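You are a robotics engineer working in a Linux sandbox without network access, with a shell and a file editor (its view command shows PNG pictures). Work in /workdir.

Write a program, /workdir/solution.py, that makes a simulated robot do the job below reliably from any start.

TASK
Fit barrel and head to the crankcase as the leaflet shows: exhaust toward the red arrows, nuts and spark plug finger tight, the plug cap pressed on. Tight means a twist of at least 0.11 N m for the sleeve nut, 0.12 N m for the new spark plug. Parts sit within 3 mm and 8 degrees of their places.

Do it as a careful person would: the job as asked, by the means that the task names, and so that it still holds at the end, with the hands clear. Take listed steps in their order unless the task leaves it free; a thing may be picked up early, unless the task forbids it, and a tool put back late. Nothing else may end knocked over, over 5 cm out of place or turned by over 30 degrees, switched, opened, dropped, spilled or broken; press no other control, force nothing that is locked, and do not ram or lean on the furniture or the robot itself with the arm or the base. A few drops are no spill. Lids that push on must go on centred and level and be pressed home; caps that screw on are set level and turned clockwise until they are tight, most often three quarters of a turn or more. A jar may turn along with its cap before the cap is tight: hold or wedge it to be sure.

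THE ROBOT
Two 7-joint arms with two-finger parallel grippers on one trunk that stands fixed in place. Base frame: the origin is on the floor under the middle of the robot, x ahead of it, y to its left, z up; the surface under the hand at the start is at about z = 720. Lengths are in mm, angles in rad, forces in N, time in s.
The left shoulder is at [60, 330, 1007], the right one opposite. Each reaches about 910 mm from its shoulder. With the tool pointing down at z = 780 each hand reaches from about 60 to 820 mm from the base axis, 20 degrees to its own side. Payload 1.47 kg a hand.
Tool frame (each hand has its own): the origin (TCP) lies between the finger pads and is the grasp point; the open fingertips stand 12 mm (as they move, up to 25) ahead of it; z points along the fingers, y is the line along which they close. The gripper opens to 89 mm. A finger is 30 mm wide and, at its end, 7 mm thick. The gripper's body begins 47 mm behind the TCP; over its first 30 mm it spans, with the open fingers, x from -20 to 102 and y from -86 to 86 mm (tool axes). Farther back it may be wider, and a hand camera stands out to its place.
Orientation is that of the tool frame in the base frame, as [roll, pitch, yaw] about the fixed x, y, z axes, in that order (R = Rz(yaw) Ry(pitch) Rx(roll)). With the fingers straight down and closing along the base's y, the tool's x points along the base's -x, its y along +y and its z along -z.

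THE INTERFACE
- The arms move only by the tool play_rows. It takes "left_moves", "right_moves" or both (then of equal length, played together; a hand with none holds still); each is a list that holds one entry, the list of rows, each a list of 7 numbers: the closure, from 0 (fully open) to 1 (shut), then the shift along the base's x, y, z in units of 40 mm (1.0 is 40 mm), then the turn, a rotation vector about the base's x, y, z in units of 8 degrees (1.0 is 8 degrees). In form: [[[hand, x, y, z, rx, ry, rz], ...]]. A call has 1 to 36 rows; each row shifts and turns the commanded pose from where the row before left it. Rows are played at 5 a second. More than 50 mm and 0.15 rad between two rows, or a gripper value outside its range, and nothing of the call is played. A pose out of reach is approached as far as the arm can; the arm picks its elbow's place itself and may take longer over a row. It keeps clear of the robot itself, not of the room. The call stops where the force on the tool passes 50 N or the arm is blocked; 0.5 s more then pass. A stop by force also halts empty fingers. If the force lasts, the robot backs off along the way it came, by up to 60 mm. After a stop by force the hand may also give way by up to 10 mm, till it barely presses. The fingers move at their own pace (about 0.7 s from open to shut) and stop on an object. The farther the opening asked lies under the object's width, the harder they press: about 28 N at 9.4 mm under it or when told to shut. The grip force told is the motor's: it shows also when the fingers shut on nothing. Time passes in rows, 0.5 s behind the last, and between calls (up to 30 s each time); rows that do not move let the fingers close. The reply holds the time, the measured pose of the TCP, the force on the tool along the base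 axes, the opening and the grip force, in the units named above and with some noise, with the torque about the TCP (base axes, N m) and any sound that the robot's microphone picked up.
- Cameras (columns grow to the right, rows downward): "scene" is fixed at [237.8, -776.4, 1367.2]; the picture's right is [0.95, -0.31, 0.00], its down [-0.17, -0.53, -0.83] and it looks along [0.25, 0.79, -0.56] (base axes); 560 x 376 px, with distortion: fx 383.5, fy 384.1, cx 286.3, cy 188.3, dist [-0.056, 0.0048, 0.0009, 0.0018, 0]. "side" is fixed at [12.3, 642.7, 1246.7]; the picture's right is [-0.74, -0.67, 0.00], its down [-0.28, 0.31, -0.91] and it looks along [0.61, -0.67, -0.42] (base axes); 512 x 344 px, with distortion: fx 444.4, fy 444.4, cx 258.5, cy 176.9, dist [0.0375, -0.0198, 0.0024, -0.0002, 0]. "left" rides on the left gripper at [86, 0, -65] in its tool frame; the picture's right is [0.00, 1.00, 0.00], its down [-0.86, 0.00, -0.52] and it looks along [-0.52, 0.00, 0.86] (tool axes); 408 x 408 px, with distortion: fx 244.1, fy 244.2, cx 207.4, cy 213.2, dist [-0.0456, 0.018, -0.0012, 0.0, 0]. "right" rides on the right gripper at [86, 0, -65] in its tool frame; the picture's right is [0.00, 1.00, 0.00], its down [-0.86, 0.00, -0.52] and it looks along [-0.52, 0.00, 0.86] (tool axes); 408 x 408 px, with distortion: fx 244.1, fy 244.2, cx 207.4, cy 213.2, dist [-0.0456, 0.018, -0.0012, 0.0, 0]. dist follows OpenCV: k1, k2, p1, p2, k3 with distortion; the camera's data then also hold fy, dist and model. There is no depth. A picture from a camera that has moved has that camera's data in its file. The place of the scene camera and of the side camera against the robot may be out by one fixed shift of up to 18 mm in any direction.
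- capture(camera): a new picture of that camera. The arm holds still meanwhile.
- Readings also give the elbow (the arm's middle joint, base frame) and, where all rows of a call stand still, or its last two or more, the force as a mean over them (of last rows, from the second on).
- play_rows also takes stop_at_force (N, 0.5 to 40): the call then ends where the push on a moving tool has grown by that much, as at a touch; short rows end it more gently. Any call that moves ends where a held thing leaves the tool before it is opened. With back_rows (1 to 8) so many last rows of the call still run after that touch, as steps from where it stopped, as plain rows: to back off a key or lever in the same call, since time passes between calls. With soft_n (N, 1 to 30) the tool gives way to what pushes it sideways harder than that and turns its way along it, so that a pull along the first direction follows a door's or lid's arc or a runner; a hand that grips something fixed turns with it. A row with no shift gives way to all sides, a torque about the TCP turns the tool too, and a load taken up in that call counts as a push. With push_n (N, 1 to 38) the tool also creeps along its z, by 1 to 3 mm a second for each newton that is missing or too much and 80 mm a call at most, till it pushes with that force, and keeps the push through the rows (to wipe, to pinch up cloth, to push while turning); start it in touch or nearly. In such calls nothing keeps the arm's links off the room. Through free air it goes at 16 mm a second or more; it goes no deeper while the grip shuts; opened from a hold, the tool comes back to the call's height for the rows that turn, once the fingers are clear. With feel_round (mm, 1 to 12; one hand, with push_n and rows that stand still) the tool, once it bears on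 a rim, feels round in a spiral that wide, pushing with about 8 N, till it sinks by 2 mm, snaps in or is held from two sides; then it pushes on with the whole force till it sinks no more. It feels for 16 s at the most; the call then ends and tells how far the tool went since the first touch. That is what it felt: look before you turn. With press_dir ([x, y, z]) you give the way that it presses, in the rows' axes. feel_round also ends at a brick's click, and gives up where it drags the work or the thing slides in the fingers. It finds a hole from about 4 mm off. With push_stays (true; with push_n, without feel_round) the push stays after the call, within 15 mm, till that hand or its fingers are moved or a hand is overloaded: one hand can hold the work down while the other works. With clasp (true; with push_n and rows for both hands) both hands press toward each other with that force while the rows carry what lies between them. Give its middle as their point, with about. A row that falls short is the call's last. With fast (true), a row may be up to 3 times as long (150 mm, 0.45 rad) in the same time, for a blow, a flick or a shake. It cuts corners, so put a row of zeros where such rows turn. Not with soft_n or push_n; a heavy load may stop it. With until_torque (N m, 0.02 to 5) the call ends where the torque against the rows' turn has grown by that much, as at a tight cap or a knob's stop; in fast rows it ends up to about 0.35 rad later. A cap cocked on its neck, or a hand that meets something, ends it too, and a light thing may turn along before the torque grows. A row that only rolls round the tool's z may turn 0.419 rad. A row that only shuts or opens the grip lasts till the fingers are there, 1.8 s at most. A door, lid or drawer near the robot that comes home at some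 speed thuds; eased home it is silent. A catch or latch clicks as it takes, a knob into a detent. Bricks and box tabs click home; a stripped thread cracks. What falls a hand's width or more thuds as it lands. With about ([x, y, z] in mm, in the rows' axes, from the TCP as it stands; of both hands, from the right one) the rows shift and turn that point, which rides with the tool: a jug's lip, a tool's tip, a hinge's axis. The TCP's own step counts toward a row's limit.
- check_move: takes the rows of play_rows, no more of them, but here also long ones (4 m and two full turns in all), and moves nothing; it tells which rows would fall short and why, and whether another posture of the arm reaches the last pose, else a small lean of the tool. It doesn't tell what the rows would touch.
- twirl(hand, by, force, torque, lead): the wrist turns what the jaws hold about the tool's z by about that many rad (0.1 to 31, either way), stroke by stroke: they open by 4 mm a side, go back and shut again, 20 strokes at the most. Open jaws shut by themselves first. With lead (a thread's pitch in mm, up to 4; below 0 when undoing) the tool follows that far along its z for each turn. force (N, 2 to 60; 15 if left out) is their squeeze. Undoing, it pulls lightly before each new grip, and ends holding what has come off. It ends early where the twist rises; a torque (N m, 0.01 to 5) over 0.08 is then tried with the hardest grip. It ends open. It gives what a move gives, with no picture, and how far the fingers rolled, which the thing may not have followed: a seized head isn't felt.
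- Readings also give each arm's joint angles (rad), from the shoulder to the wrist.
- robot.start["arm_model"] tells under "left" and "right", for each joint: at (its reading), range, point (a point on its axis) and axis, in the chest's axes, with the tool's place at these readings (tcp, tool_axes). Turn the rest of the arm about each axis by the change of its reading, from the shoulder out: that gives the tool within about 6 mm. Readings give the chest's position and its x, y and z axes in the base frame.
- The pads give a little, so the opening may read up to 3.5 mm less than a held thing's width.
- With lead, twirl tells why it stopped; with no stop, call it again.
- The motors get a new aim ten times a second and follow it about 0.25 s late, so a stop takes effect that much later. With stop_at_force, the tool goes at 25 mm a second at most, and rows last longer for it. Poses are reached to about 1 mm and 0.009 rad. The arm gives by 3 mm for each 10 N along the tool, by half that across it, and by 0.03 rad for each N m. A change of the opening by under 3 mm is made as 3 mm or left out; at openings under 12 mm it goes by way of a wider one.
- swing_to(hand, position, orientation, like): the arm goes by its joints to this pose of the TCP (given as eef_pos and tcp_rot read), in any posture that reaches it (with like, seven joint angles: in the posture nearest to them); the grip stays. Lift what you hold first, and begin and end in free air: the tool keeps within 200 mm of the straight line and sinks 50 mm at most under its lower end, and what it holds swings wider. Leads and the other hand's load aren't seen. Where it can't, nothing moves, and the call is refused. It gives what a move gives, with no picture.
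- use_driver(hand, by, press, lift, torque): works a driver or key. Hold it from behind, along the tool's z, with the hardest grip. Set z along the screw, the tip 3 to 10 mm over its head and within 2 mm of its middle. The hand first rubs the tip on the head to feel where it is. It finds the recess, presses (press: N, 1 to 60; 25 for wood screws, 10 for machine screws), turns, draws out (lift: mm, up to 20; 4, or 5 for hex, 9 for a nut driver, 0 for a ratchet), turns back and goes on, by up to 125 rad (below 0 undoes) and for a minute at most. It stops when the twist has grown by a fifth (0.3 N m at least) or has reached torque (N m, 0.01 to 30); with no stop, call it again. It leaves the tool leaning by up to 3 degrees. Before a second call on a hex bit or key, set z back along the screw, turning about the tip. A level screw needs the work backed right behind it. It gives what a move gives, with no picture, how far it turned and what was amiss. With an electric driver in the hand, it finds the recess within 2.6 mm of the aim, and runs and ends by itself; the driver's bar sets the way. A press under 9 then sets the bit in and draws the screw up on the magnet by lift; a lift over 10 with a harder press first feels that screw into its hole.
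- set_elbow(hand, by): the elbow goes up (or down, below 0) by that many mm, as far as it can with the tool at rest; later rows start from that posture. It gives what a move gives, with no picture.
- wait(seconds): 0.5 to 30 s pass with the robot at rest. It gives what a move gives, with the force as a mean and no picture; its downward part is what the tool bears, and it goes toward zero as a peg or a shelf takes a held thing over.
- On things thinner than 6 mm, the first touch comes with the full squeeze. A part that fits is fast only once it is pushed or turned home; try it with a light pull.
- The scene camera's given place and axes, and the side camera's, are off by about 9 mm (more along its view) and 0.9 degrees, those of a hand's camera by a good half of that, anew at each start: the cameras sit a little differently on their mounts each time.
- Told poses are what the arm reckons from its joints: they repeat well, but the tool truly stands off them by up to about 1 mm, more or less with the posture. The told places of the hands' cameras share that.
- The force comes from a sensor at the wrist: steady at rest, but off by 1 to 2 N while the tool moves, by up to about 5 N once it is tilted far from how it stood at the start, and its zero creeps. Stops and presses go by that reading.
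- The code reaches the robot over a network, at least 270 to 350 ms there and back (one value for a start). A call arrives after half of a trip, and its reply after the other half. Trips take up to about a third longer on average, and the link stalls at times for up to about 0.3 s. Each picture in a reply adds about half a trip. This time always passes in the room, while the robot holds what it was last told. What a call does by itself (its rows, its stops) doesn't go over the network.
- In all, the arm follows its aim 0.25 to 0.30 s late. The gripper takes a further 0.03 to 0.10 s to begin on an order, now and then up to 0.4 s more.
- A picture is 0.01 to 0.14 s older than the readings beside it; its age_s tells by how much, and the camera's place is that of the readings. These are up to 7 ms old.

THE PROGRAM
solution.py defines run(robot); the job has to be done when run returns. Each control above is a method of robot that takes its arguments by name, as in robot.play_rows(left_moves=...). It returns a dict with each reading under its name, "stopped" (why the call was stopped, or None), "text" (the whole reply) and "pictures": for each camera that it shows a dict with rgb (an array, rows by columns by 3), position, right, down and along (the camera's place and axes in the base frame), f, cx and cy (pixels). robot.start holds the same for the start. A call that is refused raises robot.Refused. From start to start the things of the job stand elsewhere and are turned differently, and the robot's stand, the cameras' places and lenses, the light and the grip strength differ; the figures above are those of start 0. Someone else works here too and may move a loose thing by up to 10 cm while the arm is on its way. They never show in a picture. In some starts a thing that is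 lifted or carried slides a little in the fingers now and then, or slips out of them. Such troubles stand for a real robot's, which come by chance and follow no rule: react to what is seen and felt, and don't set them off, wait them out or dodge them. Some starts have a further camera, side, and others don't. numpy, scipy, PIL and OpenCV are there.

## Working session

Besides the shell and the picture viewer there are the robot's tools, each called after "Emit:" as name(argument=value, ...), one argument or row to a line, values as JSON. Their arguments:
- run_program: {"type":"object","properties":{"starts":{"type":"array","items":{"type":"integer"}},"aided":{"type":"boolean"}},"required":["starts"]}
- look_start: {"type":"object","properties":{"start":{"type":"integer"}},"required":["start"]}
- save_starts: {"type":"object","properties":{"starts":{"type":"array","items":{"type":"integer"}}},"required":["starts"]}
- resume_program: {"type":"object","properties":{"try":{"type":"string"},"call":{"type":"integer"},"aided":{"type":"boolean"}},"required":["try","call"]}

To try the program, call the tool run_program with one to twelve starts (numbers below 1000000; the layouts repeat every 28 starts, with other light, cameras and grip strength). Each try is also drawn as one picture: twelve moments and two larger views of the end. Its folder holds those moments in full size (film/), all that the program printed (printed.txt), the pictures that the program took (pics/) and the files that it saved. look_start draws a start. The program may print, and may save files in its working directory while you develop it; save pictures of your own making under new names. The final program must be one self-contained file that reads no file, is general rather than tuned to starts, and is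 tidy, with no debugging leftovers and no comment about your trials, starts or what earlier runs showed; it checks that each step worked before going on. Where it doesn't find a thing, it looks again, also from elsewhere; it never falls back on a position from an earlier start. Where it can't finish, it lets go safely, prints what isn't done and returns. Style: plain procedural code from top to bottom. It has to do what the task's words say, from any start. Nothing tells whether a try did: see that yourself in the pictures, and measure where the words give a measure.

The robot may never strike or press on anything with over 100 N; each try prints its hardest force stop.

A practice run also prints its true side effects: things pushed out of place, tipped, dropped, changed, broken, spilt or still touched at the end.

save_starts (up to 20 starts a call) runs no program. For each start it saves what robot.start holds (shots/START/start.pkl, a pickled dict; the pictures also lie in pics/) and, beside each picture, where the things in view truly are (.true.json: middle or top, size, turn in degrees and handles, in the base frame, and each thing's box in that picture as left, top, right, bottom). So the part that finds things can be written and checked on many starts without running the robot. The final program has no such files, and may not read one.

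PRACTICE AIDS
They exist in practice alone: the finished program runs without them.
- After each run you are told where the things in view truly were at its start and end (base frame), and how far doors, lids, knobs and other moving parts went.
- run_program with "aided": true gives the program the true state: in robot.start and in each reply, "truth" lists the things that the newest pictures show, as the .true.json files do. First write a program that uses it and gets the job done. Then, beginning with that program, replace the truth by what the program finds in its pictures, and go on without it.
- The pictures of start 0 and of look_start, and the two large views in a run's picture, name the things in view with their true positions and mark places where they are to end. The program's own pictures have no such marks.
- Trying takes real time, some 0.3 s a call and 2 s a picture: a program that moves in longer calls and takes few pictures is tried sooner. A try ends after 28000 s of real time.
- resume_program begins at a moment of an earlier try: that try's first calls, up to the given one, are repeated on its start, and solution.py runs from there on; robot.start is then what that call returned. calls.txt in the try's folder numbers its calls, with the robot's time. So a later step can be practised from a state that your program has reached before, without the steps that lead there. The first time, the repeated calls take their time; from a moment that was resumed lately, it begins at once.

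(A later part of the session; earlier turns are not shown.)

View /workdir/runs/024_start0/film.png

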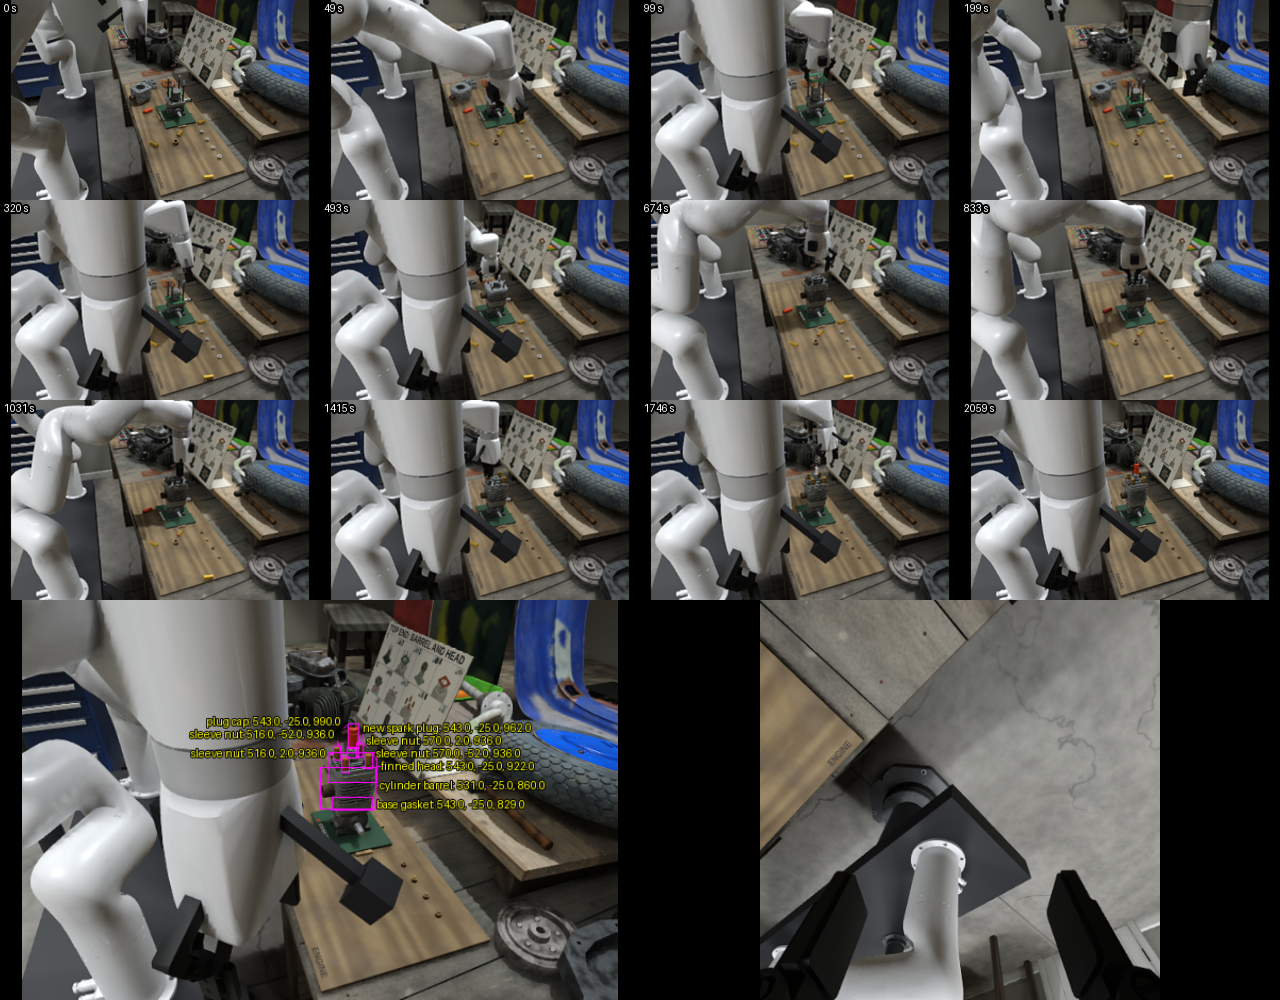

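```bash
cd /workdir && ls runs/024_start0 runs/024_start0/cp && grep -v ' \. ' runs/024_start0/log.txt | cut -c1-150 | sed -n 1,175p
```

```text
runs/024_start0:
calls.txt
cp
film
film.png
log.txt
pics
printed.txt
solution.py
views.pkl

runs/024_start0/cp:
029.pkl
080.pkl
1103.pkl
263.pkl
300.pkl
334.pkl
391.pkl
428.pkl
460.pkl
512.pkl
627.pkl
699.pkl
783.pkl
860.pkl
993.pkl
   4    9.9 look left look_at<calibrate<find_engine
   4    9.9 mount [ 81.5  -1.1 -67.6] 0.88
   7   14.0 look left look_at<calibrate<find_engine
   7   14.0 mount [ 81.6  -1.4 -67.6] 0.97
   7   14.0 TROUBLE no free way for the left arm travel<park<go<look_at<calibrate<find_engine
   7   14.0 PRINT no free way for the left arm
  12   26.8 look right look_at<calibrate<find_engine
  12   26.8 mount [ 90.    3.3 -64.2] 0.98
  15   29.7 look right look_at<calibrate<find_engine
  15   29.7 mount [ 89.9   3.1 -64.3] 1.00
  18   34.2 look right look_at<find_engine
  18   34.2 fit green 1 [541.3 -25.1 740. ] moved [1.  0.8 0. ] [0.  0.  0.2] score 0.97 find_engine
  20   37.2 look right look_at<survey
  22   40.4 look right look_at<survey
  25   44.8 look right look_at<survey
  27   48.5 look right look_at<survey
  29   52.6 look right look_at<survey
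  29   52.6 fit green 1 [612.1 159.5 745.5] moved [-0.2 -0.3  0. ] [0.  0.  0.2] score 0.93 survey
  29   52.6 fit light 1 [414.3 158.1 815. ] moved [-0.1 -0.2  0. ] [0.  0.  0.2] score 0.91 survey
  29   52.6 fit orange 1 [613.2 272.  745.5] moved [-0.6 -0.4  0. ] [ 0.   0.  -0.1] score 0.80 survey
  29   52.6 fit light 1 [491.9 288.9 732. ] moved [1.1 0.  0. ] [0.  0.  0.1] score 0.79 survey
  29   52.6 fit steel 1 [ 612.1 -333.8  743.6] moved [-0.3 -0.1  0. ] [ 0.  0. -0.] score 1.00 survey
  29   52.6 fit steel 1 [ 611.8 -183.6  743.6] moved [-0.5  0.   0. ] [0.  0.  0.1] score 1.00 survey
  29   52.6 fit steel 1 [ 611.9 -283.7  743.6] moved [-0.4  0.4  0. ] [ 0.  0. -0.] score 1.00 survey
  29   52.6 fit steel 1 [ 611.9 -233.8  743.6] moved [-0.5 -0.7  0. ] [0. 0. 0.] score 1.00 survey
  29   52.6 CHECKPOINT survey cpu 10
  33   63.0 look left take<fetch<install<do_job
  33   63.0 fit green 1 [613.6 160.3 745.5] moved [1.6 0.8 0. ] [ 0.  0. -0.] score 0.86 take<fetch<install<do_job
  34   64.5 SOUND {"left joints allow a turn about the tool's z of": [5.585, -1.571]} []
  35   65.6 SOUND {"left joints allow a turn about the tool's z of": [5.411, -1.571]} []
  36   66.7 SOUND {"left joints allow a turn about the tool's z of": [5.411, -1.571]} []
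  37   67.7 SOUND {"left joints allow a turn about the tool's z of": [5.411, -1.571]} []
  38   68.9 SOUND {"left joints allow a turn about the tool's z of": [5.411, -1.571]} []
  39   72.0 SOUND {"left joints allow a turn about the tool's z of": [5.585, -1.571]} []
  40   73.9 SOUND {"left joints allow a turn about the tool's z of": [5.585, -1.571]} []
  41   76.1 SOUND {"left joints allow a turn about the tool's z of": [5.411, -1.571]} []
  42   76.1 look left measure_load<put_on<install<do_job
  42   76.1 fit green 1 [612.9 159.9 769.7] moved [-0.1  0.1  0. ] [ 0.3 -0.1 -0. ] score 0.81 measure_load<put_on<install<do
  45   80.7 look left measure_load<put_on<install<do_job
  45   80.7 fit green 1 [541.9 -24.6 954.6] moved [0. 0. 0.] [ 0.1 -0.1 -0. ] score 0.82 measure_load<put_on<install<do
  46   83.0 SOUND {"left joints allow a turn about the tool's z of": [5.585, -1.047]} []
  47   84.2 SOUND {"left joints allow a turn about the tool's z of": [5.585, -1.047]} []
  48   85.6 SOUND {"left joints allow a turn about the tool's z of": [5.585, -1.047]} []
  49   87.1 SOUND {"left joints allow a turn about the tool's z of": [5.585, -1.047]} []
  50   88.5 SOUND {"left joints allow a turn about the tool's z of": [5.585, -1.047]} []
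  51   89.6 SOUND {"left joints allow a turn about the tool's z of": [5.585, -1.047]} []
  52   90.6 SOUND {"left joints allow a turn about the tool's z of": [5.585, -1.047]} []
  53   91.7 SOUND {"left joints allow a turn about the tool's z of": [5.585, -1.047]} []
  54   92.7 SOUND {"left joints allow a turn about the tool's z of": [5.585, -1.047]} []
  55   93.7 SOUND {"left joints allow a turn about the tool's z of": [5.585, -1.047]} []
  56   94.7 SOUND {"left joints allow a turn about the tool's z of": [5.585, -1.047]} []
  57   95.8 SOUND {"left joints allow a turn about the tool's z of": [5.585, -1.047]} []
  58   96.8 SOUND {"left joints allow a turn about the tool's z of": [5.585, -1.047]} []
  59   97.8 SOUND {"left joints allow a turn about the tool's z of": [5.585, -1.047]} []
  60   98.8 SOUND {"left joints allow a turn about the tool's z of": [5.585, -1.047]} []
  61   99.9 SOUND {"left joints allow a turn about the tool's z of": [5.585, -1.047]} []
  62  100.9 SOUND {"left joints allow a turn about the tool's z of": [5.585, -1.047]} []
  63  102.1 SOUND {"left joints allow a turn about the tool's z of": [5.585, -1.047]} []
  64  103.6 SOUND {"left joints allow a turn about the tool's z of": [5.585, -1.047]} []
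  65  105.0 SOUND {"left joints allow a turn about the tool's z of": [5.585, -1.047]} []
  66  106.4 SOUND {"left joints allow a turn about the tool's z of": [5.585, -1.047]} []
  67  107.9 SOUND {"left joints allow a turn about the tool's z of": [5.585, -1.047]} []
  68  109.3 SOUND {"left joints allow a turn about the tool's z of": [5.585, -1.047]} []
  69  110.7 SOUND {"left joints allow a turn about the tool's z of": [5.585, -1.047]} []
  70  112.2 SOUND {"left joints allow a turn about the tool's z of": [5.585, -1.047]} []
  71  113.6 SOUND {"left joints allow a turn about the tool's z of": [5.585, -1.047]} []
  72  114.8 SOUND {"left joints allow a turn about the tool's z of": [5.585, -1.047]} []
  73  117.0 SOUND {"left joints allow a turn about the tool's z of": [5.585, -1.222]} []
  74  119.2 SOUND {"left joints allow a turn about the tool's z of": [5.585, -1.222]} []
  75  121.5 SOUND {"left joints allow a turn about the tool's z of": [5.585, -1.222]} []
  76  123.7 SOUND {"left joints allow a turn about the tool's z of": [5.585, -1.222]} []
  77  125.2 SOUND {"left joints allow a turn about the tool's z of": [5.585, -1.222]} []
  78  127.3 SOUND {"left joints allow a turn about the tool's z of": [5.585, -1.047]} []
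  80  129.6 look left look_at<height_on_engine<install<do_job
  80  129.6 fit green 1 [542.4 -26.5 830.9] moved [ 1.1 -1.4  1.8] [ 0.   0.  -0.2] score 0.59 height_on_engine<install<do_jo
  80  129.6 fit green 1 [542.1 -26.5 833.5] moved [ 0.8 -1.3 -2.6] [ 0.   0.  -0.2] score 0.60 height_on_engine<install<do_jo
  80  129.6 PRINT the base gasket sits 4.4 mm off its place
  80  129.6 CHECKPOINT base gasket cpu 11
  85  139.9 look right look_at<examine_barrel<examine<fetch<install<do_job
  85  139.9 fit light 1 [415.1 158.8 815. ] moved [0.9 0.6 0. ] [ 0.  0. -0.] score 0.97 examine_barrel<examine<fetch<i
  89  147.9 look left look_at<examine_barrel<examine<fetch<install<do_job
  89  147.9 fit light 1 [414.6 159.2 815. ] moved [0.4 1.1 0. ] [0.  0.  0.1] score 0.66 examine_barrel<examine<fetch<i
  91  152.1 look left look_at<examine_barrel<examine<fetch<install<do_job
  91  152.1 fit light 1 [415.3 158.9 815. ] moved [1.1 0.8 0. ] [0. 0. 0.] score 0.88 examine_barrel<examine<fetch<i
  93  154.7 look left look_at<examine_barrel<examine<fetch<install<do_job
  93  154.7 fit light 1 [415.5 160.1 815. ] moved [1.2 2.  0. ] [0. 0. 0.] score 0.93 examine_barrel<examine<fetch<i
  93  154.7 TROUBLE the barrel's exhaust was not found examine_barrel<examine<fetch<install<do_job
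  93  154.7 PRINT the barrel's exhaust was not found
  96  158.3 look left look_at<survey<recover<do_job
  98  162.9 look left look_at<survey<recover<do_job
 100  166.0 look left look_at<survey<recover<do_job
 102  169.3 look left look_at<survey<recover<do_job
 104  172.7 look left look_at<survey<recover<do_job
 104  172.7 fit light 1 [414.9 158.9 815. ] moved [-0.9  0.6  0. ] [ 0.   0.  -0.2] score 0.86 survey<recover<do_job
 104  172.7 fit orange 1 [613.5 273.9 745.5] moved [-0.3  0.   0. ] [0.  0.  0.1] score 0.82 survey<recover<do_job
 104  172.7 fit light 1 [492.6 289.7 732. ] moved [ 0.3 -0.6  0. ] [0.  0.  0.1] score 0.83 survey<recover<do_job
 104  172.7 fit steel 1 [ 614.  -334.2  743.6] moved [ 0.2 -0.5  0. ] [0.  0.  0.4] score 1.00 survey<recover<do_job
 104  172.7 fit steel 1 [ 613.3 -184.7  743.6] moved [-0.6  0.4  0. ] [0. 0. 0.] score 1.00 survey<recover<do_job
 104  172.7 fit steel 1 [ 613.6 -284.   743.6] moved [-0.2  0.1  0. ] [0.  0.  5.3] score 0.82 survey<recover<do_job
 104  172.7 fit steel 1 [ 613.3 -234.8  743.6] moved [-0.5 -0.1  0. ] [0.  0.  0.1] score 1.00 survey<recover<do_job
 109  184.9 look right look_at<examine_barrel<examine<fetch<install<do_job
 109  184.9 fit light 1 [415.3 159.1 815. ] moved [0.4 0.2 0. ] [0.  0.  0.5] score 0.97 examine_barrel<examine<fetch<i
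 113  193.8 look left look_at<examine_barrel<examine<fetch<install<do_job
 113  193.8 fit light 1 [414.6 159.5 815. ] moved [-0.3  0.5  0. ] [0.  0.  0.4] score 0.80 examine_barrel<examine<fetch<i
 118  203.5 look right look_at<examine_barrel<examine<fetch<install<do_job
 118  203.5 fit light 1 [414.7 157.1 815. ] moved [-0.3 -1.8  0. ] [0.  0.  0.1] score 0.81 examine_barrel<examine<fetch<i
 122  212.9 look left look_at<examine_barrel<examine<fetch<install<do_job
 122  212.9 fit light 1 [414.7 159.6 815. ] moved [-0.2  0.6  0. ] [0.  0.  0.4] score 0.86 examine_barrel<examine<fetch<i
 122  212.9 TROUBLE the barrel's exhaust was not found examine_barrel<examine<fetch<install<do_job
 122  212.9 PRINT the barrel's exhaust was not found
 124  215.4 look left look_at<survey<recover<do_job
 126  219.8 look left look_at<survey<recover<do_job
 128  223.0 look left look_at<survey<recover<do_job
 130  226.4 look left look_at<survey<recover<do_job
 132  229.8 look left look_at<survey<recover<do_job
 134  234.3 look left look_at<survey<recover<do_job
 136  238.3 look left look_at<survey<recover<do_job
 139  245.9 look right look_at<survey<recover<do_job
 139  245.9 fit light 1 [413.5 157.6 815. ] moved [-0.9  0.8  0. ] [0.  0.  0.1] score 0.97 survey<recover<do_job
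 139  245.9 fit orange 1 [612.  275.7 745.5] moved [-0.4  0.3  0. ] [0.  0.  0.5] score 0.64 survey<recover<do_job
 139  245.9 fit light 1 [491.8 288.5 732. ] moved [ 1.  -0.4  0. ] [ 0.   0.  -0.1] score 0.66 survey<recover<do_job
 139  245.9 fit steel 1 [ 616.4 -284.   743.6] moved [-0.4  0.2  0. ] [0.  0.  4.5] score 1.00 survey<recover<do_job
 139  245.9 fit steel 1 [ 611.1 -335.4  743.6] moved [ 0.2 -0.2  0. ] [0. 0. 0.] score 1.00 survey<recover<do_job
 139  245.9 fit steel 1 [ 614.5 -184.6  743.6] moved [-0.8  0.5  0. ] [0.  0.  2.8] score 1.00 survey<recover<do_job
 139  245.9 fit steel 1 [ 610.7 -235.6  743.6] moved [-0.1  0.6  0. ] [ 0.  0. -0.] score 1.00 survey<recover<do_job
 142  252.5 look right look_at<examine_barrel<examine<fetch<install<do_job
 142  252.5 fit light 1 [415.3 158.9 815. ] moved [1.9 1.3 0. ] [0.  0.  0.1] score 0.99 examine_barrel<examine<fetch<i
 146  262.2 look left look_at<examine_barrel<examine<fetch<install<do_job
 146  262.2 fit light 1 [415.  159.2 815. ] moved [1.6 1.6 0. ] [0. 0. 0.] score 0.81 examine_barrel<examine<fetch<i
 148  267.6 look left look_at<examine_barrel<examine<fetch<install<do_job
 148  267.6 fit light 1 [415.3 160.  815. ] moved [1.9 2.4 0. ] [ 0.   0.  -0.1] score 0.91 examine_barrel<examine<fetch<i
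 150  270.9 look left look_at<examine_barrel<examine<fetch<install<do_job
 150  270.9 fit light 1 [415.3 159.3 815. ] moved [1.8 1.7 0. ] [0.  0.  0.1] score 0.89 examine_barrel<examine<fetch<i
 150  270.9 TROUBLE the barrel's exhaust was not found examine_barrel<examine<fetch<install<do_job
 150  270.9 PRINT the barrel's exhaust was not found
 152  273.9 look left look_at<survey<recover<do_job
 154  278.3 look left look_at<survey<recover<do_job
 157  282.6 look left look_at<survey<recover<do_job
 159  286.3 look left look_at<survey<recover<do_job
 161  290.5 look left look_at<survey<recover<do_job
 161  290.5 fit light 1 [414.4 158.9 815. ] moved [0.1 0.6 0. ] [0.  0.  0.3] score 0.93 survey<recover<do_job
 161  290.5 fit orange 1 [612.1 275.1 745.5] moved [-0.2 -0.3  0. ] [0.  0.  0.2] score 0.89 survey<recover<do_job
 161  290.5 fit light 1 [492.6 290.6 732. ] moved [0.3 0.3 0. ] [ 0.  0. -0.] score 0.65 survey<recover<do_job
 161  290.5 fit steel 1 [ 613.4 -334.4  743.6] moved [-0.4  0.8  0. ] [0.  0.  0.1] score 1.00 survey<recover<do_job
 161  290.5 fit steel 1 [ 612.4 -184.   743.6] moved [ 0.  -0.3  0. ] [ 0.  0. -0.] score 1.00 survey<recover<do_job
 161  290.5 fit steel 1 [ 613.  -284.3  743.6] moved [-0.9 -0.2  0. ] [0.  0.  5.8] score 0.82 survey<recover<do_job
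 161  290.5 fit steel 1 [ 612.6 -234.1  743.6] moved [0.3 0.5 0. ] [0.  0.  7.3] score 0.70 survey<recover<do_job
 163  295.6 look left look_at<examine_barrel<examine<fetch<install<do_job
 163  295.6 fit light 1 [415.5 159.3 815. ] moved [1.1 0.4 0. ] [ 0.   0.  -0.2] score 0.92 examine_barrel<examine<fetch<i
 165  301.5 look left look_at<examine_barrel<examine<fetch<install<do_job
 165  301.5 fit light 1 [414.8 159.3 815. ] moved [0.4 0.4 0. ] [ 0.   0.  -0.1] score 0.73 examine_barrel<examine<fetch<i
 167  304.5 look left look_at<examine_barrel<examine<fetch<install<do_job
 167  304.5 fit light 1 [415.  158.6 815. ] moved [ 0.5 -0.3  0. ] [ 0.   0.  -0.3] score 0.83 examine_barrel<examine<fetch<i
 170  308.4 look left look_at<examine_barrel<examine<fetch<install<do_job
 170  308.4 fit light 1 [415.7 158.9 815. ] moved [ 1.3 -0.   0. ] [ 0.  0. -0.] score 0.94 examine_barrel<examine<fetch<i
 170  308.4 TROUBLE the barrel's exhaust was not found examine_barrel<examine<fetch<install<do_job
 170  308.4 PRINT the barrel's exhaust was not found
 173  312.3 look left look_at<survey<recover<do_job
 175  316.6 look left look_at<survey<recover<do_job
 177  320.0 look left look_at<survey<recover<do_job
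 179  323.3 look left look_at<survey<recover<do_job
 181  327.2 look left look_at<survey<recover<do_job
 181  327.2 fit light 1 [414.1 159.3 815. ] moved [-0.2 -0.6  0. ] [0.  0.  0.2] score 0.79 survey<recover<do_job
 181  327.2 fit orange 1 [611.5 276.2 745.5] moved [-0.8  0.9  0. ] [ 0.   0.  -0.1] score 0.62 survey<recover<do_job
 181  327.2 fit light 1 [491.3 290.8 732. ] moved [ 0.4 -1.   0. ] [ 0.   0.  -0.1] score 0.70 survey<recover<do_job
 181  327.2 fit steel 1 [ 613.7 -335.8  743.6] moved [-0.1 -0.6  0. ] [0.  0.  0.5] score 1.00 survey<recover<do_job
 181  327.2 fit steel 1 [ 613.5 -185.1  743.6] moved [-0.3  0.   0. ] [ 0.  0. -0.] score 1.00 survey<recover<do_job
 181  327.2 fit steel 1 [ 613.5 -285.7  743.6] moved [-0.3 -0.   0. ] [0.  0.  5.3] score 1.00 survey<recover<do_job
 181  327.2 fit steel 1 [ 613.6 -235.4  743.6] moved [-0.3 -0.7  0. ] [0.  0.  1.6] score 1.00 survey<recover<do_job
 186  340.3 look right look_at<examine_barrel<examine<fetch<install<do_job
 186  340.3 fit light 1 [415.7 159.1 815. ] moved [ 1.6 -0.2  0. ] [ 0.  0. -0.] score 0.96 examine_barrel<examine<fetch<i
 188  346.3 look right look_at<examine_barrel<examine<fetch<install<do_job
 188  346.3 fit light 1 [414.2 159.1 815. ] moved [ 0.1 -0.2  0. ] [ 0.   0.  -0.2] score 0.78 examine_barrel<examine<fetch<i
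 190  349.9 look right look_at<examine_barrel<examine<fetch<install<do_job
 190  349.9 fit light 1 [414.5 158.4 815. ] moved [ 0.4 -0.8  0. ] [0. 0. 0.] score 0.81 examine_barrel<examine<fetch<i
```

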